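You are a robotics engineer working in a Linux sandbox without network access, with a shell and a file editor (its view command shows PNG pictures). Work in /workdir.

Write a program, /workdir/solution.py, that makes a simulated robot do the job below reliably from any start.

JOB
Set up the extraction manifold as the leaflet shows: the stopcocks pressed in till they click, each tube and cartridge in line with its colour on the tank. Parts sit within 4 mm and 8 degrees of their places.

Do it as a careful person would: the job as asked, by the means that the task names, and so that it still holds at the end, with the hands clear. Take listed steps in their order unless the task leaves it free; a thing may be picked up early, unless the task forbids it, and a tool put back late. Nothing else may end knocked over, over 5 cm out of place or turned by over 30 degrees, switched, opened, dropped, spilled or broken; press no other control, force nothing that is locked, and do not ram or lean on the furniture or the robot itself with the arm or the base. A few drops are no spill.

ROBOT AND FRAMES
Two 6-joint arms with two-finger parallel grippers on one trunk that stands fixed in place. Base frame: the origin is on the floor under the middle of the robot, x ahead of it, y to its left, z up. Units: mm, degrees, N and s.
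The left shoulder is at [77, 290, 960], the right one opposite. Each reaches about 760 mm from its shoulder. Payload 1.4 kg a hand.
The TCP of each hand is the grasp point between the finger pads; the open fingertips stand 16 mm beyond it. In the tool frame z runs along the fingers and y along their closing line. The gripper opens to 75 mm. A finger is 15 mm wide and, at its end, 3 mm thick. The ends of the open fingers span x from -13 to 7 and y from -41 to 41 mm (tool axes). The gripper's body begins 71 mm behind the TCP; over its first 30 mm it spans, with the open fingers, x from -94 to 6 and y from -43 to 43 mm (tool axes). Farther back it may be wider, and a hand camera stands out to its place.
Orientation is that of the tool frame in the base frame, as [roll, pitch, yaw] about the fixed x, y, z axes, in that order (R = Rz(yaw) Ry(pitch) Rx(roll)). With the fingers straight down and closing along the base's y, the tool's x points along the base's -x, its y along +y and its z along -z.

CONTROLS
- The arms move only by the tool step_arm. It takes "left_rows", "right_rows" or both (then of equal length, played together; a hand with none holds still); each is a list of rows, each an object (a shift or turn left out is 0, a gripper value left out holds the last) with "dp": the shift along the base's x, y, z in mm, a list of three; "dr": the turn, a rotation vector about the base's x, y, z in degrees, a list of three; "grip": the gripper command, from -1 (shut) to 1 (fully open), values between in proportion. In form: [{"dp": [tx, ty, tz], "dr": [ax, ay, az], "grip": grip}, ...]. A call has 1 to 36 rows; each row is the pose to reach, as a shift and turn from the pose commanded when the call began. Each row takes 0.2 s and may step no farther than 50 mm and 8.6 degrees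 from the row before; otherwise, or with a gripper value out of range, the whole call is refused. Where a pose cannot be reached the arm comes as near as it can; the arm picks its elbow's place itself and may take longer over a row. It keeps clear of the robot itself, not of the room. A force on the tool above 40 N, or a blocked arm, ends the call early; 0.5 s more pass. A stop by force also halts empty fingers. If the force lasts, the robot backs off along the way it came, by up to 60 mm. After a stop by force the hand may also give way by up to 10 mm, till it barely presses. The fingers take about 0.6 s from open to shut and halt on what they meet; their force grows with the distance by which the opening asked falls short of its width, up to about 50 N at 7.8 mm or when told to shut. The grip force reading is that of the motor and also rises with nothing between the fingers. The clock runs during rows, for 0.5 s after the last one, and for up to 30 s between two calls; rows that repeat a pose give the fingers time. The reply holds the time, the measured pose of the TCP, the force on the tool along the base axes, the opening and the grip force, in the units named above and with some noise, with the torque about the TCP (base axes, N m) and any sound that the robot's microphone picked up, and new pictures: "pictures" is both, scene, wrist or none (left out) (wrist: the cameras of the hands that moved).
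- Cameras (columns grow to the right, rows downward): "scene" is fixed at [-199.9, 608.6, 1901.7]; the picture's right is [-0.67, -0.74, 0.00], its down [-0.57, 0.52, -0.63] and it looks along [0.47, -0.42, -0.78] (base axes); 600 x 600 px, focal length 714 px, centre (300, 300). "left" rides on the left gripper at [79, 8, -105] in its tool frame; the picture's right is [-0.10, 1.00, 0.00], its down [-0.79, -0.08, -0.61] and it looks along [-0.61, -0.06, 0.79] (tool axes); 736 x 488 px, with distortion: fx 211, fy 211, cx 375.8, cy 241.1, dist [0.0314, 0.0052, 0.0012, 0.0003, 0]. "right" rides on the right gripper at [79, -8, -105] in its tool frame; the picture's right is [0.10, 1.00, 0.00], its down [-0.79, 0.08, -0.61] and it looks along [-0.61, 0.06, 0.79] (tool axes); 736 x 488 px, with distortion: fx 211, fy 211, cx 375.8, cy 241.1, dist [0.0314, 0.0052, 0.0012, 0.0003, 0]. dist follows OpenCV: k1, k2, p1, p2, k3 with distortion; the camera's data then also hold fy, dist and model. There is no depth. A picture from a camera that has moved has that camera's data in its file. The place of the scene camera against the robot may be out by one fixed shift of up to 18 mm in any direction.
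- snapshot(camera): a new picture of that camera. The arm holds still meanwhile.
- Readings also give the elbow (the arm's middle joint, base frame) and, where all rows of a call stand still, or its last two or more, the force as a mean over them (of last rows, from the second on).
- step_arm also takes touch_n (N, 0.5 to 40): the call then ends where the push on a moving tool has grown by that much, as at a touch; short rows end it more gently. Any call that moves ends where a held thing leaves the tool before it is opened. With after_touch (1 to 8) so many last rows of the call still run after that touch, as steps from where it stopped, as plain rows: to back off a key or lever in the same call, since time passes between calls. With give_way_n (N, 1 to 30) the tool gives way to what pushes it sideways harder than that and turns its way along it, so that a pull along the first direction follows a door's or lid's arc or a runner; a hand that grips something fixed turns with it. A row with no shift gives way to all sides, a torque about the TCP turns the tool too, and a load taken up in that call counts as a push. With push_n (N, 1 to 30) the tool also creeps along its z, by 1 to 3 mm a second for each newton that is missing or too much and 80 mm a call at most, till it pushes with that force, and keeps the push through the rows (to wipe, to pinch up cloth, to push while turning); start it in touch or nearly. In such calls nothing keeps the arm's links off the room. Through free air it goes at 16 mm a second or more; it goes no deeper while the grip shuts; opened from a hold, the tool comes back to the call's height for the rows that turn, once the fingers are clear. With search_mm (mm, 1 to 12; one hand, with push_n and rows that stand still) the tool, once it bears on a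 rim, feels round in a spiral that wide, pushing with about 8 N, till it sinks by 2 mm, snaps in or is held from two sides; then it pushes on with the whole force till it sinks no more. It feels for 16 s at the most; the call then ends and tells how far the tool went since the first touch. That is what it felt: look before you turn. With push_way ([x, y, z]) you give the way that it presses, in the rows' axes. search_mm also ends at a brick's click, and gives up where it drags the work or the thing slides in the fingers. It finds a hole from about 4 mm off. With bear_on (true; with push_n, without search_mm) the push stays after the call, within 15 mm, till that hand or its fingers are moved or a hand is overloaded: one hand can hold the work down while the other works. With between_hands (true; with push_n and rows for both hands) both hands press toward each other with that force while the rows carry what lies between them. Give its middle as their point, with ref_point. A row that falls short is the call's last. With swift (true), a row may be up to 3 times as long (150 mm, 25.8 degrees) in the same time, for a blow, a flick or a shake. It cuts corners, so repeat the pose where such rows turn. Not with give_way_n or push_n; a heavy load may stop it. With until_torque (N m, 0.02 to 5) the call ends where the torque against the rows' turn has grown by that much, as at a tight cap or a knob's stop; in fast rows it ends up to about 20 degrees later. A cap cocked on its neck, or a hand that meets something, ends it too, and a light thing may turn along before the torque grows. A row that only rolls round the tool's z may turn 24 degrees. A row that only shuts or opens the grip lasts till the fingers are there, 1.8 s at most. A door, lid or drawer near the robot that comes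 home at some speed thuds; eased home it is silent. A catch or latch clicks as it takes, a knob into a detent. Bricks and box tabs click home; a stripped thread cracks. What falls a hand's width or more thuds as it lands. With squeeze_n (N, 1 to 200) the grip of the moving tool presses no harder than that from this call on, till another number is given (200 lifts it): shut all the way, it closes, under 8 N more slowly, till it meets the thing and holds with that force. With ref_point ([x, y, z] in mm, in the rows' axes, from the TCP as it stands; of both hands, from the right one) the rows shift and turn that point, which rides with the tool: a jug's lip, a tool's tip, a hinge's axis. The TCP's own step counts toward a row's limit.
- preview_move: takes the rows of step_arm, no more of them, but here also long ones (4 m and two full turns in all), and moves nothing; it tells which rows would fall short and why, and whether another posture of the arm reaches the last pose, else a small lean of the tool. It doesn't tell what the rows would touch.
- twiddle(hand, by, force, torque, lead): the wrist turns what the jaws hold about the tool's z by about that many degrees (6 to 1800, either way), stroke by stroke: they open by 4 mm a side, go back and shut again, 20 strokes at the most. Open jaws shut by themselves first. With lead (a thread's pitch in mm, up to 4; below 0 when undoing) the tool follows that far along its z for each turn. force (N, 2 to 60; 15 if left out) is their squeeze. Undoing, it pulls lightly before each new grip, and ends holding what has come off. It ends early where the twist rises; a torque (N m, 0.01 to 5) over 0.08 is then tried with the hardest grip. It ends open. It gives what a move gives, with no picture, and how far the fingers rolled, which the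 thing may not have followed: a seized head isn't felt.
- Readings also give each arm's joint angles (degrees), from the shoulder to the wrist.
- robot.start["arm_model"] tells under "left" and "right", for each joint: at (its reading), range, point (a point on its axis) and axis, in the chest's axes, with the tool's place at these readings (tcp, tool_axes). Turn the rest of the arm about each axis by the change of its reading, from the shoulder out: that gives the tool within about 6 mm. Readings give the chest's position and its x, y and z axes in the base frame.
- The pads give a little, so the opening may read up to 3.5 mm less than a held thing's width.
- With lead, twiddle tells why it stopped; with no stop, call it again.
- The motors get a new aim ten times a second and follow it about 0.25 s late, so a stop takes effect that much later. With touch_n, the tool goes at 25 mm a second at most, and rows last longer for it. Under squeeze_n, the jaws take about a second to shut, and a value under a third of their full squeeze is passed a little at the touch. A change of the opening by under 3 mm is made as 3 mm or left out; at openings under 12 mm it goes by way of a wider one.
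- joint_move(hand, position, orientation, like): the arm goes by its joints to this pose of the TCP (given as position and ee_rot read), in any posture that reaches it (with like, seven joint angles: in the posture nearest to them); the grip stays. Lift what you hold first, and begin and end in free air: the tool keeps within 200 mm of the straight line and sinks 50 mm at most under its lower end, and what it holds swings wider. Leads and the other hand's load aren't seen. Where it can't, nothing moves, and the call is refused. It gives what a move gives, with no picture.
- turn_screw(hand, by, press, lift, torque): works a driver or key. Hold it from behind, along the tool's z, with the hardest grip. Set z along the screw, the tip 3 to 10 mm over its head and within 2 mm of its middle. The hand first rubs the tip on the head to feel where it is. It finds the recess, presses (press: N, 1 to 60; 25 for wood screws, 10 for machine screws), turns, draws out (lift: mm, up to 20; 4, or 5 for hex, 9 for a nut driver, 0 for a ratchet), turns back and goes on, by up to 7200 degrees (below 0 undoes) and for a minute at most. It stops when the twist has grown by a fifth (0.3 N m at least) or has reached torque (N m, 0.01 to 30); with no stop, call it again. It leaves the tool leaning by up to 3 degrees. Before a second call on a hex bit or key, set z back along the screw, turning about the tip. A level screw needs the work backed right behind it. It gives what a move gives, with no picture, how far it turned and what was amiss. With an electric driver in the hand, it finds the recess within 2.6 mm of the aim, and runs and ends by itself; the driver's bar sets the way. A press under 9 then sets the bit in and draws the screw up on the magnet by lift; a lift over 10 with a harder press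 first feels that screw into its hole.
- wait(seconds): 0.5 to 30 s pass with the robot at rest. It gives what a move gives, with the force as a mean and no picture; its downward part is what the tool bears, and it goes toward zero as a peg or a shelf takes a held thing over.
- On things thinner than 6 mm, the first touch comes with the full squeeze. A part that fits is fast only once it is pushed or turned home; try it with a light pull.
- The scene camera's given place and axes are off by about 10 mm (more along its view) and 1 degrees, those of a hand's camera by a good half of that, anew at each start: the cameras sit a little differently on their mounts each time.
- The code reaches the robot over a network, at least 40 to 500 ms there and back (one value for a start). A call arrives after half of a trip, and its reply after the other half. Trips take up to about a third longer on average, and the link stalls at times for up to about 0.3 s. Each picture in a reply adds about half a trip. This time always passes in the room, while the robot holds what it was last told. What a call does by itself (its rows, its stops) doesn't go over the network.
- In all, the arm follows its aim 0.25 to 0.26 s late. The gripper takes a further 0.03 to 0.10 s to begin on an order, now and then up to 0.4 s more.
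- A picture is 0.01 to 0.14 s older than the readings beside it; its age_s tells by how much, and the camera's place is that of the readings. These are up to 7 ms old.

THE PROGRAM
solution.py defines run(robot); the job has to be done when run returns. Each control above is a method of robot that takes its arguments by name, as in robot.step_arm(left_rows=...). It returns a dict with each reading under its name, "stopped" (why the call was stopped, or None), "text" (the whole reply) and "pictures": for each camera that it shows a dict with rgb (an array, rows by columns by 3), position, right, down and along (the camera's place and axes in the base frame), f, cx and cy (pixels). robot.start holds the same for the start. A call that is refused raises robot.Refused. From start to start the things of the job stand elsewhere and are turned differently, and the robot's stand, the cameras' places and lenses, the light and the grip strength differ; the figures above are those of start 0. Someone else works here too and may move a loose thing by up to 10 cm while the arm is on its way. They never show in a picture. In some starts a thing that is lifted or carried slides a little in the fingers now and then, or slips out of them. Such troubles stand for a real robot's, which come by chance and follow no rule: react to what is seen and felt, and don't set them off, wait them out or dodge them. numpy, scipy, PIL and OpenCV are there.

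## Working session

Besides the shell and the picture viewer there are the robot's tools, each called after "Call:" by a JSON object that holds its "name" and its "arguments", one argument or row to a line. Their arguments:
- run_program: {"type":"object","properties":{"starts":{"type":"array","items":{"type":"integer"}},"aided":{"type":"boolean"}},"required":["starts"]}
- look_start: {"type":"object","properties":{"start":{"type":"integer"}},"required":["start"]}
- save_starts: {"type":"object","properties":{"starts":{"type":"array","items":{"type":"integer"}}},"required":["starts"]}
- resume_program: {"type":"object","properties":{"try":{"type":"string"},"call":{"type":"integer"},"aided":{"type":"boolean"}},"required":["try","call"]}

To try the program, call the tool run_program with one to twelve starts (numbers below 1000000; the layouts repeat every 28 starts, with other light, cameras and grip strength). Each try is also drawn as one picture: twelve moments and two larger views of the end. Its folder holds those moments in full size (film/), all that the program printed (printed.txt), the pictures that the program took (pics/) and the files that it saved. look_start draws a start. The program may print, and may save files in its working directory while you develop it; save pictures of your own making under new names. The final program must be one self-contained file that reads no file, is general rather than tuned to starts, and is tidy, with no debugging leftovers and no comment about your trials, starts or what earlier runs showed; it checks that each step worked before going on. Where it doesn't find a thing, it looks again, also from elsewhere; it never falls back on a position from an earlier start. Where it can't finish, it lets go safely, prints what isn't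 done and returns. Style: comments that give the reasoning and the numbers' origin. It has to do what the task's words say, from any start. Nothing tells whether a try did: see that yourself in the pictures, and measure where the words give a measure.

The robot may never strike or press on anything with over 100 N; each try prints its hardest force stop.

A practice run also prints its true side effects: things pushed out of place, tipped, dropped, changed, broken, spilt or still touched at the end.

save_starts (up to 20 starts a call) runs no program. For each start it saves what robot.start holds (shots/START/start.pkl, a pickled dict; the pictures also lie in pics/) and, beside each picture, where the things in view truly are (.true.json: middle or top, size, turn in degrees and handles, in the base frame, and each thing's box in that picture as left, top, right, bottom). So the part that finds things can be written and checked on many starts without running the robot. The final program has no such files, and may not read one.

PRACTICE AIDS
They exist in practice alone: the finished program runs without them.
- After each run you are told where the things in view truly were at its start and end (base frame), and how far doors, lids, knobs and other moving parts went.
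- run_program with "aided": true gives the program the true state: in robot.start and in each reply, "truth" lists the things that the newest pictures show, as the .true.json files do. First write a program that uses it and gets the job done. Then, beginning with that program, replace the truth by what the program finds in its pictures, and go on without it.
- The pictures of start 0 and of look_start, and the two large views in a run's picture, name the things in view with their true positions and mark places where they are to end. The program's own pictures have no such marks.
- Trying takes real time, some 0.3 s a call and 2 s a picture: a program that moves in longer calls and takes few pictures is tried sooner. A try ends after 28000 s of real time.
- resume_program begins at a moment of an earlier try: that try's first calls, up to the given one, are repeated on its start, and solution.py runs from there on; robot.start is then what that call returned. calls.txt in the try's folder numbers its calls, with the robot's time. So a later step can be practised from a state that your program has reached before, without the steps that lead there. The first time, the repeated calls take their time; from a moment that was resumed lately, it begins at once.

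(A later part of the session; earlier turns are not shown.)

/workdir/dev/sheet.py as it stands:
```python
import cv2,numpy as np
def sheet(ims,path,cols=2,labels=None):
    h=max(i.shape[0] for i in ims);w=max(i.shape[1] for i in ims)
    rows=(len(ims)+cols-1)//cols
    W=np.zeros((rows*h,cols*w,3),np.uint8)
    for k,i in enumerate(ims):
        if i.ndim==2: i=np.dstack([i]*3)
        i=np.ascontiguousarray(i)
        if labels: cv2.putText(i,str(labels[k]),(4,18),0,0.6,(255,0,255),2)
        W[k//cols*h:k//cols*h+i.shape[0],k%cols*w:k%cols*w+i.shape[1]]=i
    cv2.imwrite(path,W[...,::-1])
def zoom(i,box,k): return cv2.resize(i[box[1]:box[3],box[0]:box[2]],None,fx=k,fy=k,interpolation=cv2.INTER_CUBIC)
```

```bash
cd /workdir && awk '$1>=845' runs/021_start115/log.txt | cut -c1-190 | head -90
```

```text
845     step r 3 [-0.1 -0.  -2.5] [ 0. -0. -0.]  -> [537.6, -5.7, 972.2] F [0.6, 0.1, 1.1] w 17.2 55.0 
846     step r 3 [ 0.2 -0.2 -2. ] [ 0. -0. -0.]  -> [538.0, -5.8, 971.3] F [-2.2, -0.7, -0.1] w 17.2 55.2 
847     step r 3 [-0.  -0.1 -1. ] [ 0.1 -0.  -0. ]  -> [537.9, -5.6, 969.2] F [0.8, 0.4, 0.4] w 17.2 54.8 
847 * lower cartridge 0.8 [-0.2  0.2 -0.6 -0.1  0.1  0. ] [1.6 0.4 0.8]
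848     step r 2 [0. 0. 0.] [0. 0. 0.]  -> [537.6, -5.2, 969.2] F [-1.8, -1.2, 0.0] w 35.2 0.0 
849     step r 7 [-12.8 -28.8  24.5] [-0.1  0.   0. ]  -> [528.3, -33.7, 993.1] F [4.6, 1.6, 0.5] w 35.2 0.1 
849 * release lid [-1.7 -1.4 -1.  -0.  -0.4  0. ] rack [ 1.9  1.4 -0.8  0.1 -0.7  0.2] real 2264 cpu 232
850   look r jump [-0.3  0.3 -0.5] lid 0.88 stopc 0.46 cartr 0.82 
851   look l jump [-0.1 -0.2  0.1] tank 0.94 tube B 1.00 rack 0.17 lid 1.00 tube 0.00 stopc 0.92 cartr 0.97 
851 * plan cartridge 22 right (160, 45) spin -50.0 fall 0 room [8.  6.8] slack [277.1  47.8]
852     step r 9 [ -90.4 -149.9 -135.8] [ -4.5   4.9 -44.4]  -> [433.7, -182.4, 858.1] F [1.9, 1.6, -0.5] w 32.2 0.0 
853   look r jump [-0.5  1.1 -0.3] tank 0.95 cartrB 0.99 rack 0.40 lid 0.81 tube 0.00 stopc 0.94 cartr 0.92 
854     step r 4 [ 3.1 -1.2 -6.5] [ 0.1 -0.2 -0.5]  -> [437.9, -184.8, 851.9] F [-1.7, -0.8, 0.6] w 32.2 0.1 
855     step r 3 [-0.1  0.7 -2.3] [-0.   0.2  0.1]  -> [437.2, -183.9, 849.2] F [-1.3, 0.0, 0.5] w 32.2 0.0 
856     step r 5 [  0.3   0.5 -29.8] [-0.1  0.   0.2]  -> [437.2, -183.9, 819.2] F [-2.1, -1.6, 1.3] w 32.2 0.0 
857   look r jump [ 0.4 -0.6  0.2] tank 0.94 cartrB 0.96 rack 0.57 lid 1.00 tube 0.00 stopc 0.82 cartr 0.94 
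858     step r 3 [-0.   0.9 -0.7] [-0.  -0.1  0.2]  -> [437.1, -183.8, 819.1] F [-0.7, 0.7, 1.3] w 32.2 0.1 
859     step r 3 [-0.   0.9 -0.6] [-0.  -0.1  0.2]  -> [437.8, -182.1, 818.1] F [-0.3, -0.5, 0.7] w 32.2 0.0 
860     step r 3 [-0.5 -0.3  0.1] [-0.   0.1 -0.1]  -> [438.6, -182.2, 818.5] F [-1.8, -0.8, 0.0] w 32.2 0.1 
861     step r 3 [-1.1 -0.2 -0.2] [-0.   0.2 -0. ]  -> [438.4, -182.5, 818.3] F [-0.7, -0.6, 0.0] w 32.2 0.1 
862     step r 3 [-0.9 -0.  -0. ] [-0.   0.1 -0. ]  -> [437.4, -182.7, 817.7] F [1.1, 0.4, -1.1] w 32.2 0.1 
863     step r 2 [0. 0. 0.] [0. 0. 0.]  -> [435.9, -183.1, 816.8] F [-0.3, 0.7, -0.3] w 16.6 54.9 
864   look r jump [ 0.  -0.4 -0.3] tank 0.94 cartrB 0.98 rack 0.51 lid 1.00 tube 0.00 stopc 0.86 cartr 0.87 
864 * pick cartridge 16.6 [ 1.5  0.8  1.8  0.1 -0.7 -0. ]
865     step l 2 [ -3.9 -28.4   1.1] [ 0.3 -0.5  0.5]  -> [467.1, 110.1, 987.5] F [-2.0, 1.9, -0.5] w 22.3 0.1 
865 * watch left [463.8 106.  988.3] (14, 50)
866     step r 8 [ 0.4 -0.3 45.3] [-0. -0. -0.]  -> [438.2, -183.8, 862.0] F [0.4, 0.6, -2.1] w 16.6 54.2 
867   look r jump [-0.3  0.5 -0.4] tank 0.93 cartrB 0.99 rack 0.36 lid 0.90 tube 0.00 stopc 0.88 cartr 0.68 cartr* 0.81 held [-0.  -0.2  0.2 -0.1  0.1 -0. ]
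868     step r 3 [ 0.5 -0.4 72.4] [ 0. -0.  0.]  -> [436.8, -184.5, 933.8] F [-0.1, 0.8, -1.4] w 16.6 55.3 
869     step r 8 [ 98.6 146.7  58.1] [-0.5  0.3 44.1]  -> [535.6, -37.8, 995.0] F [-5.8, -0.9, -1.9] w 16.6 55.0 
870   JUMP r scene [ 2. -2.  0.  0.  0.  0.]
870   look r jump [ 1.8 -1.5  0.2] lid 0.88 stopc 0.50 cartr 0.62 cartr* 0.62 held [ 0.3 -0.3 -0.3 -0.1 -0.2 -0. ]
871   look l jump [-0.3 -0.8  0.2] tank 0.99 tube B 1.00 rack 0.19 lid 1.00 tube 0.00 stopc 0.92 cartr 0.94 cartr* 1.00 held [ 0.4 -0.1  0.3  0.2  0.5  0. ]
872     step r 5 [ -1.6   2.5 -10.8] [-0.5  0.1  0.5]  -> [531.7, -34.3, 982.0] F [2.7, 0.8, 1.6] w 16.6 54.7 
873   look r jump [ 0.6 -0.1 -0.7] lid 0.88 stopc 0.43 cartr 0.75 cartr* 0.65 held [ 0.  -0.1 -0.  -0.1  0.1 -0. ]
874   look l jump [-0.   0.1 -0.1] tank 1.00 tube B 1.00 rack 0.17 lid 1.00 tube 0.00 stopc 0.92 cartr 0.97 cartr* 0.94 held [-0.1  0.   0.1  0.   0.2  0. ]
875     step r 3 [ 2.7 -0.7  3. ] [-0.2 -0.4 -0.4]  -> [536.3, -34.2, 988.2] F [-4.0, -1.3, -2.1] w 16.6 55.3 
876   look r jump [-0.2  0.2  0.3] lid 0.85 stopc 0.51 cartr 0.81 cartr* 0.74 held [-0.   0.1  0.2 -0.1  0.  -0. ]
877   look l jump [-0.  -0.1  0. ] tank 0.99 tube B 1.00 rack 0.17 lid 1.00 tube 0.00 stopc 0.92 cartr 0.97 cartr* 1.00 held [ 0.  -0.  -0.  -0.1 -0.1 -0. ]
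878     step r 3 [-1.6 -1.6 -4. ] [-0.1  0.1 -0.3]  -> [533.3, -36.6, 979.5] F [4.4, 1.2, 0.9] w 16.6 55.2 
879   look r jump [ 0.5 -0.3 -0.7] lid 0.90 stopc 0.54 cartr 0.72 cartr* 0.65 held [-0.  -0.1 -0.2  0.   0.   0. ]
880   look l jump [-0. -0. -0.] tank 0.97 tube B 1.00 rack 0.17 lid 1.00 tube 0.00 stopc 0.93 cartr 0.97 cartr* 1.00 held [-0.   0.   0.  -0.  -0.1 -0. ]
881     step r 4 [1.4 0.8 5.6] [ 0.6 -0.5 -0.1]  -> [536.5, -36.6, 985.8] F [2.4, 1.2, 0.0] w 16.6 55.0 
882   look r jump [-0.4  0.6 -0.1] lid 0.90 stopc 0.47 cartr 0.83 cartr* 0.62 held [ 0.  -0.1 -0.1 -0.1  0.  -0. ]
883   look l jump [-0.1 -0.1 -0. ] tank 0.99 tube B 1.00 rack 0.18 lid 1.00 tube 0.00 stopc 1.00 cartr 0.94 cartr* 1.00 held [ 0.1 -0.  -0.1 -0.2 -0.4 -0. ]
884     step r 3 [-0.9 -0.1 -2.5] [ 0.2  0.  -0. ]  -> [534.9, -36.6, 983.3] F [3.9, 1.4, 1.5] w 16.6 55.3 
885     step r 3 [ 0.3 -0.1 -2.5] [ 0.3 -0.1 -0. ]  -> [536.1, -37.2, 980.7] F [3.4, 0.3, 0.6] w 16.6 54.4 
886     step r 3 [-0.6  0.2 -2.5] [0.1 0.  0. ]  -> [535.5, -36.9, 978.5] F [2.7, 1.0, 0.6] w 16.6 54.3 
887     step r 3 [-0.1  0.  -2.5] [ 0.1 -0.  -0. ]  -> [535.3, -36.4, 976.1] F [-1.8, -0.5, 0.0] w 16.6 55.3 
888     step r 3 [ 0.  -0.3 -2.5] [ 0.1  0.  -0. ]  -> [535.7, -37.1, 975.7] F [3.0, 1.0, 1.8] w 16.6 55.4 
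889     step r 3 [-0.3  0.1 -2.5] [ 0.   0.1 -0. ]  -> [536.0, -37.4, 972.8] F [-2.4, -1.3, -1.4] w 16.6 54.8 
890     step r 3 [-0.5  0.4 -1.3] [0.  0.1 0. ]  -> [535.2, -37.3, 972.1] F [1.1, 0.6, 1.0] w 16.6 54.8 
890 * lower cartridge 3.0 [-0.1 -0.4  3.3 -0.  -0.1  0. ] [1.9 0.5 1.3]
891   look r jump [ 0.3  0.1 -0. ] lid 0.96 stopc 0.43 cartr 0.75 cartr* 0.61 held [ 0.1 -0.2 -0.3 -0.  -0.  -0. ]
892   look l jump [-0.2 -0.1 -0.1] tank 0.97 tube B 1.00 rack 0.19 lid 0.99 tube 0.00 stopc 0.96 cartr 0.97 cartr* 1.00 held [ 0.3 -0.1  0.2  0.   0.1  0. ]
893     step r 3 [-0.2  0.4 -2.5] [-0.   0.1 -0.1]  -> [535.1, -36.6, 969.9] F [0.6, 0.4, 1.1] w 16.6 55.1 
893 * lower cartridge 0.8 [ 0.1  0.   1.1 -0.  -0.1  0.1] [1.  0.4 0.8]
894     step r 2 [0. 0. 0.] [0. 0. 0.]  -> [534.1, -36.6, 968.0] F [1.4, 0.5, 1.2] w 35.4 0.0 
895     step r 7 [-12.2 -25.5  28.2] [-0.1  0.   0. ]  -> [525.0, -59.9, 995.6] F [3.5, 0.8, 1.1] w 35.4 0.1 
895 * release lid [-1.9 -1.4 -1.   0.  -0.4  0. ] rack [ 1.9  1.4 -0.8  0.1 -0.7  0.2] real 2414 cpu 245
896   look r jump [-0.1  0.3 -0.7] rack 0.18 lid 0.89 stopc 0.46 cartr 0.65 
897   look l jump [-0.1 -0.2  0. ] tank 0.99 tube B 1.00 rack 0.20 lid 1.00 tube 0.00 stopc 0.98 cartr 0.95 
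898     step r 16 [-151.6 -372.     7.4] [ -8.9  13.5 -62.6]  -> [372.1, -433.9, 1005.3] F [-2.2, 2.3, -1.6] w 35.4 0.1 
899     step l 6 [-72.  -48.2 -17.6] [ -3.7  30.5 -14.6]  -> [394.6, 60.7, 970.3] F [-3.4, 3.7, -2.5] w 75.0 0.0 
900 * search l lid True [546.5  55.5 836.7] -95.9
900   look l jump [0.1 0.4 0.4] finge 1.00 tank 0.99 tube B 1.00 cartrB 1.00 rack 0.37 tube 0.00 
901     step l 5 [ 24.3  89.4 -41.2] [-1.2  5.1 14.2]  -> [417.5, 151.7, 930.1] F [0.6, -0.2, 1.7] w 75.0 0.1 
902 * search l lid True [546.7  55.6 836.7] -95.8
902   look l jump [-0.3 -0.4  0.6] finge 0.70 tank 0.97 tube B 1.00 rack 0.38 tube 0.00 
903     step l 12 [-44.7 279.1  68. ] [  1.2 -15.2 -14.7]  -> [375.7, 430.0, 996.0] F [-1.0, -1.0, -0.3] w 75.0 0.0 
903 * report 
     rack [549.4  58.4 747.9] [ 1.9  1.4 -0.8  0.1 -0.7  0.2] 
     lid [546.7  55.7 836.7] [-1.7 -1.3 -1.   0.  -0.3  0. ] 
     tube [553.   92.2 753.6] [ 0.3 -0.  -0.6  0.1  0.5 -0. ] 
     tube [558.3 151.8 753.6] [-0.2 -0.2 -0.7 -0.   0.  -0. ] 
     tube [542.7  -6.2 753.6] [-0.3 -0.9 -0.4 -0.   0.2  0. ] 
     tube [545.6  24.8 753.7] [-0.4  0.2 -0.4  0.   0.1 -0. ] 
     tube [555.7 121.7 753.7] [ 0.  -0.4 -0.5  0.1  0.1  0. ] 
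     tube [540.4 -35.5 753.6] [ 0.2 -0.3 -0.4  0.1  0.3  0. ] 
     stopcock [556.6 149.4 875.5] [ 0.1  0.1  0.2  0.  -0.3 -0.7] 
     stopcock [553.4 119.5 875.5] [-0.   0.1  0.2  0.  -0.   0.5] 
     stopcock [543.4  21.9 875.6] [-0.  -0.   0.3  0.  -0.  -0.4] 
     stopcock [540.3  -8.  875.5] [-0.1 -0.1  0.2  0.1  0.2 -0.5] 
     stopcock [537.5 -37.7 875.5] [ 0.2  0.   0.1  0.2  0.1 -1.2] 
     stopcock [550.4  89.4 875.6] [ 0.  -0.2  0.3 -0.3 -0.1 -0.2] 
     cartridge [543.3  21.8 898.9] [-0.2 -0.1 -0.7  0.  -0.2 -0. ] 
     cartridge [537.7 -37.7 899.5] [ 0.1  0.1 -0.  -0.1  0.1  0. ] 
     cartridge [553.3 119.3 898.9] [-0.2 -0.2 -0.6 -0.  -0.6  0. ] 
     cartridge [550.3  89.2 898.9] [-0.1 -0.3 -0.7  0.2 -0.3  0. ] 
     cartridge [540.8  -8.1 898.9] [ 0.3 -0.  -0.6  0.  -0.4 -0. ] 
```

View /workdir/runs/021_start115/film.png

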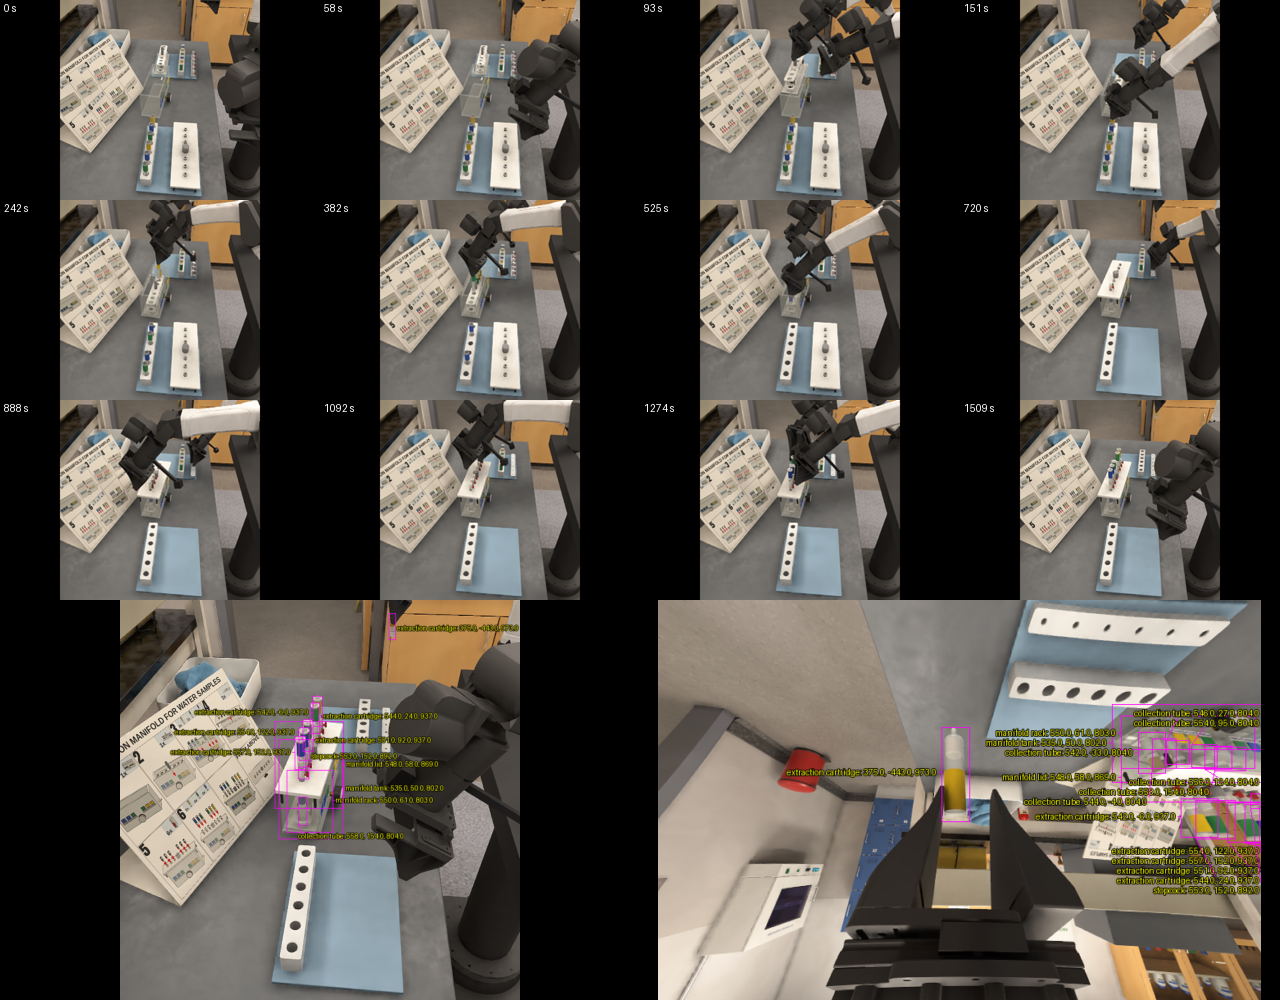

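```bash
cd /workdir/dev && cat vs.py z.py offl.py ed.py && python vs.py 021_start115 520,330,920,760 1.0 864 891 896 && ls ../runs/021_start115/pics | tail -8
```

```text
import sys,cv2,numpy as np
sys.path.insert(0,'/workdir/dev')
from sheet import sheet
# vs.py run box scale n n n
d=sys.argv[1];b=[int(x) for x in sys.argv[2].split(',')];k=float(sys.argv[3]);ns=sys.argv[4:]
ims=[cv2.resize(cv2.imread('/workdir/runs/%s/v%04d.jpg'%(d,int(n)))[2*b[1]:2*b[3],2*b[0]:2*b[2],::-1],None,fx=k/2,fy=k/2,interpolation=cv2.INTER_AREA if k<2 else cv2.INTER_CUBIC) for n in ns]
sheet(ims,'/workdir/tmp/s0.png',max(1,min(len(ims),int(1600//ims[0].shape[1]))),labels=ns)
# z.py run thing-index|h z scale hw,hh n... : zoom on a thing, raw and overlay (after absorbing)
from offl import *
from sheet import sheet
run=sys.argv[1]; which=sys.argv[2]; zz=float(sys.argv[3]); k=float(sys.argv[4]); hw,hh=map(int,sys.argv[5].split(',')); ims=[]; raw=[]
for n in map(int,sys.argv[6:]):
    job,arm=load(run,n); pic=job.world.see(arm,picdata(run,n)); job.world.absorb(arm,pic,[arm.other.fingers])
    part=(arm.held or arm.other.held) if which=='h' else job.world.things[int(which)]
    c=pic.pixels(apply(inverse(arm.camera()[0]),apply(part.pose(),[(0,0,zz)])))[0].round().astype(int)
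    x0,y0=np.clip(c-(hw,hh),0,pic.size-(2*hw,2*hh)).astype(int); crop=(pic.rgb[y0:y0+2*hh,x0:x0+2*hw]).astype(np.float32); crop=(crop*230/np.percentile(crop,99)).clip(0,255).astype(np.uint8)
    im=cv2.resize(crop,None,fx=k,fy=k,interpolation=cv2.INTER_CUBIC)
    for p in job.world.outlines(arm.camera()[0],pic,[t for t in job.world.things if t.known()])[2]:
        cv2.circle(im,tuple(int(round(a)) for a in (p-(x0,y0)+.5)*k-.5),1,(0,255,255),-1)
    ims.append(im[::-1,::-1].copy())
sheet(ims,'/workdir/tmp/s0.png',min(len(ims),max(1,1600//ims[0].shape[1])),labels=sys.argv[6:])
"""Offline helpers: from offl import *"""
import sys, os, glob, json, pickle, time
_src = "".join(open(f).read() for f in sorted(glob.glob('/workdir/src/*.py'))) + open('/workdir/dev/resume.py').read()
exec(compile(_src, 'all', 'exec'))
np.set_printoptions(precision=2, suppress=True, linewidth=200)
class _Fake:
    def __init__(s, start): s.start = start
def load(run, n, first=None):
    start = pickle.load(open('/workdir/runs/%s/calls.pkl' % (first or run), 'rb'))[0]
    job = Job(_Fake(start)); st = pickle.load(open('/workdir/runs/%s/s%04d.pkl' % (run, n), 'rb')); _restore(job, st)
    return job, {h.name: h for h in job.hands}[st['arm']]
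def ht(T): return int(round(heading_of(T[:3, 2]))), int(round(np.degrees(np.arccos(-T[2, 2]))))
from PIL import Image
import functools
@functools.lru_cache(None)
def _files(run):
    f=[f for f in glob.glob('/workdir/runs/%s/pics/*.png'%run) if not os.path.basename(f).startswith('000_')]
    f.sort(key=lambda f:int(os.path.basename(f).split('_')[0])); return f
@functools.lru_cache(None)
def shots(run): return sorted(int(os.path.basename(f)[1:5]) for f in glob.glob('/workdir/runs/%s/s[0-9]*.pkl'%run))
def picdata(run,n):
    if not _files(run):
        arm=pickle.load(open('/workdir/runs/%s/s%04d.pkl'%(run,n),'rb'))['arm']; d=dict(calls(run)[0]['pictures'][arm])
        d['rgb']=cv2.resize(cv2.imread('/workdir/runs/%s/v%04d.jpg'%(run,n))[::-1,::-1,::-1],None,fx=.5,fy=.5,interpolation=cv2.INTER_AREA)/.9; return d
    f=_files(run)[shots(run).index(n)]; d=json.load(open(f[:-4]+'.json')); d['rgb']=np.array(Image.open(f).convert('RGB')); return d
_calls={}
def calls(run):
    if run not in _calls: _calls[run]=pickle.load(open('/workdir/runs/%s/calls.pkl'%run,'rb'))
    return _calls[run]
def feed(job,run,n):
    """sets both hands' readings from call n (1-based) of the run, without fading twice"""
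    rep=calls(run)[1][n-1][2]
    for h in job.hands: h.read(rep); h.fingers.shape=finger_shape(h.width)
def overlay(job,arm,pic,k=2):
    W=job.world; im=cv2.resize((pic.rgb * 0.9).clip(0, 255).astype(np.uint8),None,fx=k,fy=k,interpolation=cv2.INTER_CUBIC)
    for p in W.outlines(arm.camera()[0],pic,[t for t in W.things if t.known()])[2]:
        cv2.circle(im,tuple(int(round(a)) for a in (p+.5)*k-.5),1,(255,0,255),-1)
    return im[::-1,::-1].copy()
def names(sh): 
    by={}
    for t,v in sh.items(): by.setdefault(t.name[:5]+('B' if 'board' in t.name else ''),[]).append(v)
    return ' '.join('%s %.2f'%(n,np.median(v)) for n,v in by.items())
def sub(f,a,b,n=1):
    f='/workdir/'+f; s=open(f).read(); assert s.count(a)>=1,(f,a); assert n==0 or s.count(a)==1,('many',a); open(f,'w').write(s.replace(a,b))
def cut(f,a,b,new):
    """replace from the start of a up to (not including) b"""
    f='/workdir/'+f; s=open(f).read(); i=s.index(a); j=len(s) if b is None else s.index(b,i+1); open(f,'w').write(s[:i]+new+s[j:])
960_right.json
960_right.png
961_left.json
961_left.png
964_left.json
964_left.png
966_left.json
966_left.png
```

View /workdir/tmp/s0.png

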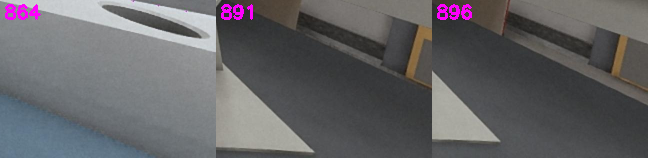

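```bash
cd /workdir/dev && python vs.py 021_start115 280,160,440,360 3 857 864 891 896 850 818 2>&1 | tail -1; grep '\* pick cart' ../runs/021_*/log.txt | awk '{print $1,$5}' | sed 's/.*start//;s/.log.txt//' | tr '\n' ' '
```

```text
TypeError: 'NoneType' object is not subscriptable
112:752 18.2 112:793 17.9 112:828 18.2 112:872 17.7 112:912 17.9 112:945 17.7 115:670 17.7 115:701 17.7 115:738 17.7 115:781 17.7 115:816 17.5 115:864 16.6 116:889 17.9 116:924 17.2 116:961 18.0 116:994 17.7 116:1030 18.0 116:1071 16.7 117:655 17.6 117:691 17.4 117:720 17.6 117:760 17.2 117:794 17.9 117:833 17.0 120:672 18.3 120:712 17.1 120:758 17.7 120:802 17.1 120:838 17.7 120:873 17.1 121:663 17.7 121:701 17.6 121:742 17.2 121:783 17.6 121:817 17.1 121:851 17.6 123:644 18.1 123:676 17.8 123:722 18.1 123:765 17.8 123:813 17.8 123:845 17.7 130:678 17.8 130:712 17.8 130:745 17.8 130:788 17.4 130:827 17.4 130:860 17.4 
```

```bash
cd /workdir/dev && python vs.py 021_start115 280,160,440,360 3.2 857 864 891 896 850 2>&1 | tail -1
```

```text
(no output)
```

View /workdir/tmp/s0.png

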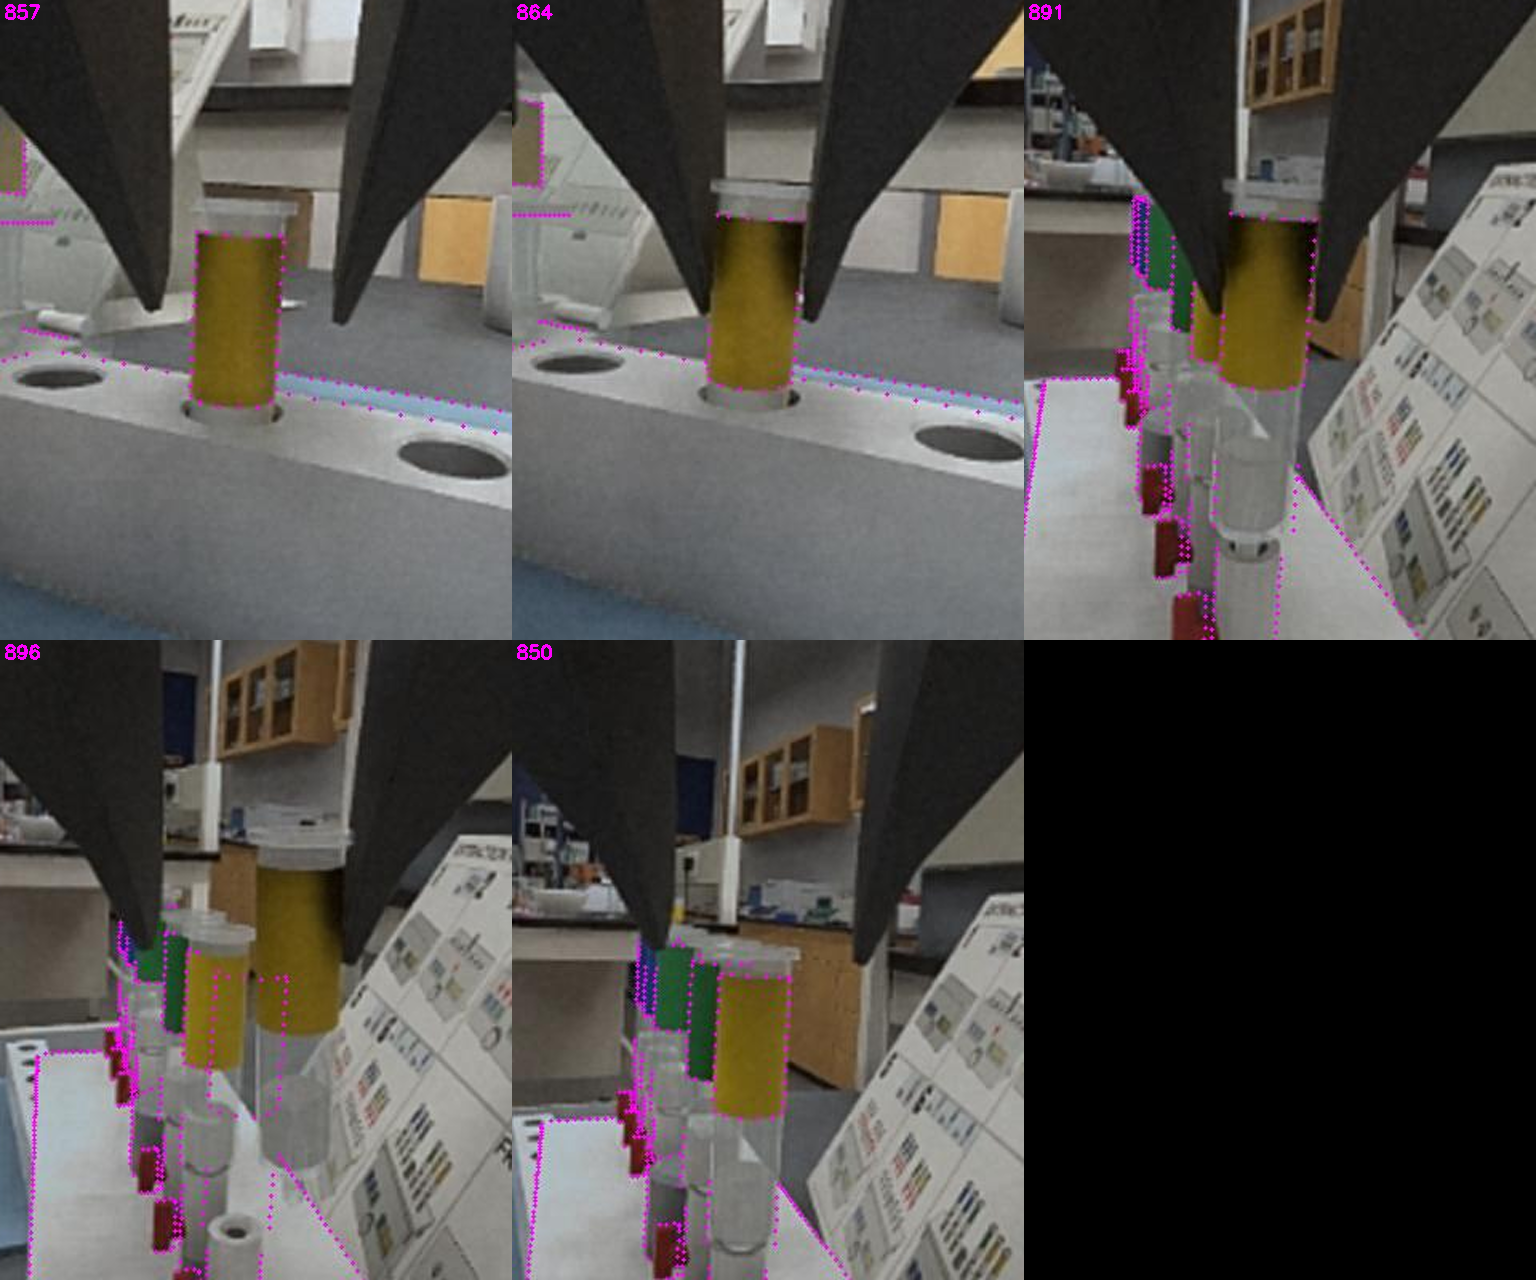

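```bash
cd /workdir && for r in 020_start60 020_start68; do grep '\* pick cart\|!!' runs/$r/log.txt | head -9 | cut -c1-70; done; grep -h '\* pick cart' runs/020_*/log.txt | awk '{print $5}' | sort -n | uniq -c | tr '\n' ' '; echo; awk '$1>=640 && $1<=803' runs/021_start122/log.txt | grep '^[0-9]* \* \|JUMP\|!!\|look' | cut -c1-170 | head -70
```

```text
410 !! Setback: the stopcock has not clicked
699 * pick cartridge 17.9 [ 0.5 -0.9  1.2 -0.1  0.1 -0.1]
731 !! Setback: the cartridge is not where it should be
745 !! Setback: the cartridge is not found
760 !! Setback: the cartridge is not found
774 !! Setback: the cartridge is not found
788 !! Setback: the cartridge is not found
802 !! Setback: the cartridge is not found
802 !! Given up: the cartridge is not found
260 !! Setback: the tube does not go in
429 !! Setback: the tube does not go in
1049 * pick cartridge 17.8 [ 0.8 -0.   0.   0.9  0.5  0. ]
1089 * pick cartridge 18.0 [ 0.6  0.3 -1.2  0.3  0.   0. ]
1131 * pick cartridge 17.8 [-0.1  0.3 -1.1  0.2  0.4 -0.1]
1166 !! Setback: the cartridge is not where it should be
1178 !! Setback: the cartridge is not found
1188 !! Setback: the cartridge is not found
1198 !! Setback: the cartridge is not found
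      1 16.3       1 16.7       3 16.8       1 16.9       4 17.1       1 17.3       3 17.4       5 17.5       2 17.6       3 17.7       9 17.8      17 17.9       4 18.0       2 18.1       1 18.2       1 18.3 
640   JUMP l stopcock [-0.1  3.7 -3.  10.   0.2 -0.1]
640   look l jump [-0.1  0.  -0. ] cartrB 1.00 lid 0.96 stopc 0.77 stopc* 0.23 cartr 0.90 held [-0.2  3.5 -3.3 10.   0.2 -0.2]
642   JUMP r stopcock [-0.2  1.2  3.8 -4.  -0.1  0. ]
642   look r jump [-0.6  0.4 -0. ] tank 0.93 cartrB 1.00 rack 0.16 lid 0.94 stopc 0.64 stopc* 0.92 held [ 0.1  2.1  3.2 -2.8 -0.1 -0.1]
643   JUMP l stopcock [  0.4  -5.4  -8.6 -17.   -0.3   0.2]
643   look l jump [-0.1  0.1 -0. ] cartrB 1.00 lid 0.97 stopc 0.68 stopc* 0.23 cartr 0.90 held [  0.5  -7.   -7.3 -17.   -0.5   0.3]
645   JUMP r scene [ 2. -1. -2.  0.  0.  0.]
645   JUMP r stopcock [-0.2 11.8  5.6 18.   0.3 -0.2]
645   look r jump [ 1.  -1.4 -0.8] tank 0.96 cartrB 1.00 rack 0.12 lid 0.94 stopc 0.64 stopc* 0.62 held [-0.7 12.9  9.1 24.4  0.8 -0.7]
646   JUMP l stopcock [  0.9 -19.5 -21.7 -12.   -0.3   0.1]
646   look l jump [-0.  0.  0.] cartrB 1.00 lid 0.97 stopc 0.73 stopc* 0.00 cartr 0.90 held [  1.4 -25.5 -14.2 -12.   -0.4   0.2]
654 * lower stopcock 3.0 [ 0.3  0.4  2.2  0.8 -1.4 -0.2] [1.8 0.7 0.5]
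655   JUMP r scene [-1.  1. -1.  0.  0.  0.]
655   look r jump [-1.2  0.8 -0.2] tank 0.90 cartrB 1.00 rack 0.08 lid 0.95 stopc 0.59 held [ 0.  0.  0.  0.  0. -0.]
656   JUMP l stopcock [ -0.1  11.5 -27.1  18.    0.5  -0.2]
656   look l jump [-0.1 -0.1 -0.1] cartrB 1.00 lid 0.96 stopc 0.73 cartr 0.90 held [ -0.6   8.  -28.3  18.    0.6  -0.3]
658   look r jump [-0.5  0.4 -0.8] tank 0.94 cartrB 1.00 rack 0.13 lid 0.95 stopc 0.59 held [ 0.  0. -0. -0. -0. -0.]
659   look l jump [-0. -0. -0.] cartrB 1.00 lid 0.96 stopc 0.73 cartr 0.90 held [ 0. -0. -0. -0. -0. -0.]
661   look r jump [-0.3  0.6 -0.1] tank 0.98 cartrB 1.00 rack 0.07 lid 0.96 stopc 0.64 held [-0. -0. -0. -0.  0.  0.]
662   look l jump [-0.1 -0.   0. ] cartrB 1.00 lid 0.96 stopc 0.68 cartr 0.90 held [ 0. -0. -0. -0. -0. -0.]
664   look r jump [ 0.1 -0.1  0.6] tank 1.00 cartrB 1.00 rack 0.11 lid 0.95 stopc 0.64 held [-0.  0.  0.  0.  0.  0.]
665   look l jump [-0.  -0.  -0.1] cartrB 1.00 lid 0.96 stopc 0.68 cartr 0.86 held [ 0. -0. -0. -0. -0. -0.]
667   look r jump [-0.1  0.1 -0.1] tank 0.99 cartrB 1.00 rack 0.07 lid 0.95 stopc 0.64 held [-0.  0. -0.  0.  0.  0.]
668   look l jump [-0. -0. -0.] cartrB 1.00 lid 0.96 stopc 0.68 cartr 0.90 held [-0. -0. -0. -0.  0.  0.]
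670   look r jump [-0.1  0.  -0.2] tank 0.99 cartrB 1.00 rack 0.00 lid 0.94 stopc 0.64 held [-0.  0. -0.  0.  0.  0.]
671   look l jump [-0.  0.  0.] cartrB 1.00 lid 0.95 stopc 0.73 cartr 0.86 held [-0. -0. -0. -0.  0.  0.]
678 * lower stopcock 3.0 [  1.2   0.5   2.4   9.4 -17.9  -0.1] [-4.7 -2.4 -1.8]
679   look r jump [-0.1 -0.5 -0.6] tank 0.99 cartrB 1.00 rack 0.06 lid 0.92 stopc 0.68 held [-0.  0. -0.  0.  0.  0.]
680   look l jump [-0.2  0.1 -0. ] cartrB 1.00 lid 0.98 stopc 0.73 cartr 0.90 held [ 0. -0.  0. -0. -0. -0.]
682   look r jump [-0.1  0.   0.5] tank 0.95 cartrB 1.00 rack 0.07 lid 0.94 stopc 0.68 held [-0. -0.  0. -0.  0.  0.]
683   look l jump [-0.1  0.  -0. ] cartrB 1.00 lid 0.96 stopc 0.68 cartr 0.90 held [ 0. -0. -0. -0. -0. -0.]
685   look r jump [-0.1  0.  -0.7] tank 0.97 cartrB 1.00 rack 0.05 lid 0.94 stopc 0.73 held [ 0.  0. -0.  0. -0. -0.]
686   look l jump [ 0.  0. -0.] cartrB 1.00 lid 0.98 stopc 0.77 cartr 0.90 held [ 0. -0. -0. -0. -0.  0.]
688   look r jump [ 0.4 -0.9  0.1] tank 1.00 cartrB 1.00 rack 0.00 lid 0.94 stopc 0.68 held [ 0.  0.  0.  0. -0. -0.]
689   look l jump [-0. -0. -0.] cartrB 1.00 lid 0.96 stopc 0.73 cartr 0.90 held [ 0. -0.  0. -0. -0.  0.]
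691   look r jump [-0.2  0.3  0.4] tank 0.97 cartrB 1.00 rack 0.02 lid 0.94 stopc 0.68 held [-0.  0.  0.  0.  0.  0.]
692   look l jump [-0.   0.1  0.2] cartrB 1.00 lid 0.96 stopc 0.77 cartr 0.90 held [-0.  0. -0. -0.  0.  0.]
694   look r jump [ 0.3 -0.7 -0.5] tank 1.00 cartrB 1.00 rack 0.04 lid 0.94 stopc 0.59 held [-0.  0. -0.  0.  0.  0.]
695   look l jump [-0.1  0.   0. ] cartrB 1.00 lid 0.96 stopc 0.73 cartr 0.90 held [-0.  0. -0. -0.  0.  0.]
702 * lower stopcock 3.0 [  1.   -0.3   3.2   9.4 -18.   -0.2] [-4.5 -2.1 -1.3]
703   look r jump [-0.1 -0.1  0.1] tank 0.97 cartrB 1.00 rack 0.10 lid 0.92 stopc 0.68 held [-0.  0. -0.  0.  0.  0.]
704   look l jump [-0.   0.1 -0. ] cartrB 1.00 lid 0.97 stopc 0.73 cartr 0.90 held [ 0. -0.  0. -0. -0. -0.]
706   look r jump [ 0.  -0.4  0.1] tank 0.92 cartrB 1.00 rack 0.07 lid 0.94 stopc 0.64 held [-0.  0.  0.  0.  0.  0.]
707   look l jump [-0.  0. -0.] cartrB 1.00 lid 0.97 stopc 0.64 cartr 0.90 held [ 0. -0.  0. -0.  0.  0.]
709   look r jump [ 0.  -0.3 -0.8] tank 0.94 cartrB 1.00 rack 0.05 lid 0.92 stopc 0.64 held [ 0.  0. -0.  0. -0. -0.]
710   look l jump [-0.  0.  0.] cartrB 1.00 lid 0.98 stopc 0.77 cartr 0.86 held [-0.  0. -0. -0.  0.  0.]
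712   look r jump [ 0.  -0.2 -0.3] tank 0.94 cartrB 1.00 rack 0.05 lid 0.94 stopc 0.64 held [ 0.  0. -0.  0. -0. -0.]
713   look l jump [-0. -0. -0.] cartrB 1.00 lid 0.97 stopc 0.73 cartr 0.90 held [-0.  0.  0. -0.  0.  0.]
715   look r jump [-0.2  0.5  0.5] tank 0.95 cartrB 1.00 rack 0.07 lid 0.94 stopc 0.64 held [-0. -0. -0. -0.  0.  0.]
716   look l jump [-0.  0. -0.] cartrB 1.00 lid 0.98 stopc 0.73 cartr 0.90 held [-0.  0. -0. -0.  0.  0.]
718   look r jump [-0.5  0.3 -0.8] tank 0.95 cartrB 1.00 rack 0.02 lid 0.94 stopc 0.64 held [-0. -0. -0. -0.  0. -0.]
719   look l jump [ 0.1 -0.  -0. ] cartrB 1.00 lid 0.97 stopc 0.68 cartr 0.90 held [-0.  0. -0. -0.  0.  0.]
727 * lower stopcock 3.0 [  1.9   1.6   3.    9.6 -18.    0. ] [-0.5 -0.3  0. ]
728   look r jump [-0.1 -0.1 -0.2] tank 0.95 cartrB 1.00 rack 0.10 lid 0.92 stopc 0.64 held [-0.  0. -0.  0.  0.  0.]
729   look l jump [-0.   0.1 -0. ] cartrB 1.00 lid 0.98 stopc 0.68 cartr 0.86 held [ 0. -0.  0. -0. -0. -0.]
731   look r jump [ 0.1 -0.4  0.2] tank 0.92 cartrB 1.00 rack 0.07 lid 0.94 stopc 0.68 held [-0.  0.  0.  0.  0.  0.]
732   look l jump [-0.  0. -0.] cartrB 1.00 lid 0.98 stopc 0.68 cartr 0.86 held [ 0. -0.  0. -0. -0.  0.]
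734   look r jump [-0.6  0.5 -0.7] tank 0.95 cartrB 1.00 rack 0.05 lid 0.95 stopc 0.64 held [ 0.  0. -0. -0.  0. -0.]
735   look l jump [-0. -0.  0.] cartrB 1.00 lid 0.97 stopc 0.68 cartr 0.90 held [ 0. -0.  0. -0.  0.  0.]
737   look r jump [-0.2  0.3 -0.3] tank 0.94 cartrB 1.00 rack 0.05 lid 0.94 stopc 0.64 held [ 0. -0. -0. -0.  0. -0.]
738   look l jump [-0. -0. -0.] cartrB 1.00 lid 0.97 stopc 0.73 cartr 0.90 held [-0. -0. -0. -0.  0.  0.]
740   look r jump [-0.1  0.3 -0.2] tank 0.95 cartrB 1.00 rack 0.04 lid 0.95 stopc 0.64 held [-0.  0. -0. -0.  0. -0.]
741   look l jump [-0. -0. -0.] cartrB 1.00 lid 0.97 stopc 0.73 cartr 0.86 held [-0.  0.  0. -0.  0.  0.]
743   look r jump [ 0.1  0.  -0. ] tank 0.95 cartrB 1.00 rack 0.05 lid 0.95 stopc 0.64 held [-0.  0. -0.  0.  0.  0.]
744   look l jump [-0. -0. -0.] cartrB 1.00 lid 0.97 stopc 0.68 cartr 0.90 held [-0. -0. -0. -0.  0.  0.]
752 * lower stopcock 3.0 [ -2.8  -1.1   1.7   9.3 -17.5   0. ] [-0.1  0.5  0.5]
753   look r jump [ 0.  -0.2 -0.1] tank 0.97 cartrB 1.00 rack 0.08 lid 0.93 stopc 0.59 held [-0.  0. -0.  0.  0.  0.]
754   look l jump [-0.1  0.1 -0. ] cartrB 1.00 lid 0.98 stopc 0.73 cartr 0.90 held [ 0. -0.  0. -0. -0. -0.]
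756   look r jump [-0.2 -0.3 -0.1] tank 0.94 cartrB 1.00 rack 0.14 lid 0.95 stopc 0.64 held [-0.  0. -0.  0.  0.  0.]
757   look l jump [-0.1 -0.  -0. ] cartrB 1.00 lid 0.97 stopc 0.73 cartr 0.90 held [-0.  0. -0.  0.  0.  0.]
```

```bash
cd /workdir/dev && awk '$1>=625 && $1<=641' ../runs/021_start122/log.txt | grep '^[0-9]* \* \|JUMP\|!!\|look' | cut -c1-170; python z.py 021_start122 h 16 5 50,45 636 637 639 640 642 643 2>&1 | tail -2
```

```text
626   look r jump [-0.1  0.1 -0.2] tank 0.90 cartrB 0.97 rack 0.34 lid 0.91 tube 0.11 stopc 0.84 cartr 1.00 
626 * pick stopcock 11.4 [-0.4  0.  -1.1 -0.1 -0.2 -0.2]
627 * watch left [565.  122.1 970.9] (-15, 35)
629   look r jump [ 0.1 -0.2 -0.4] tank 0.89 cartrB 0.89 rack 0.22 lid 0.76 tube 0.38 stopc 0.65 stopc* 0.92 cartr 0.97 held [-0.   0.1 -0.2  0.3 -0.1 -0.3]
633   JUMP r scene [-1.  1.  0.  0.  0.  0.]
633   look r jump [-1.2  1.3  0.1] tank 0.88 cartrB 1.00 rack 0.03 lid 0.92 stopc 0.64 stopc* 0.92 held [-0.1  0.2  0.1 -0.1 -0.1 -0.1]
634   look l jump [-0.3  0.3  0.3] cartrB 1.00 lid 0.95 stopc 0.68 stopc* 0.23 cartr 0.90 held [ 0.  0. -0.  0.  0.  0.]
636   look r jump [-0.1  0.1  0.4] tank 0.88 cartrB 1.00 rack 0.12 lid 0.93 stopc 0.64 stopc* 1.00 held [-0.1  0.2 -0.4 -0.1 -0.1 -0. ]
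637   JUMP l stopcock [-0.  -0.6 -3.   5.   0.1 -0. ]
637   look l jump [-0.1  0.   0.1] cartrB 1.00 lid 0.96 stopc 0.68 stopc* 0.23 cartr 0.90 held [-0.  -0.6 -3.   5.   0.1 -0. ]
639   JUMP r stopcock [-0.   2.5  4.  -1.  -0.   0. ]
639   look r jump [-0.4  0.2  0. ] tank 0.89 cartrB 1.00 rack 0.12 lid 0.90 stopc 0.59 stopc* 0.92 held [ 0.1  2.8  3.3 -0.7 -0.2 -0.2]
640   JUMP l stopcock [-0.1  3.7 -3.  10.   0.2 -0.1]
640   look l jump [-0.1  0.  -0. ] cartrB 1.00 lid 0.96 stopc 0.77 stopc* 0.23 cartr 0.90 held [-0.2  3.5 -3.3 10.   0.2 -0.2]
```

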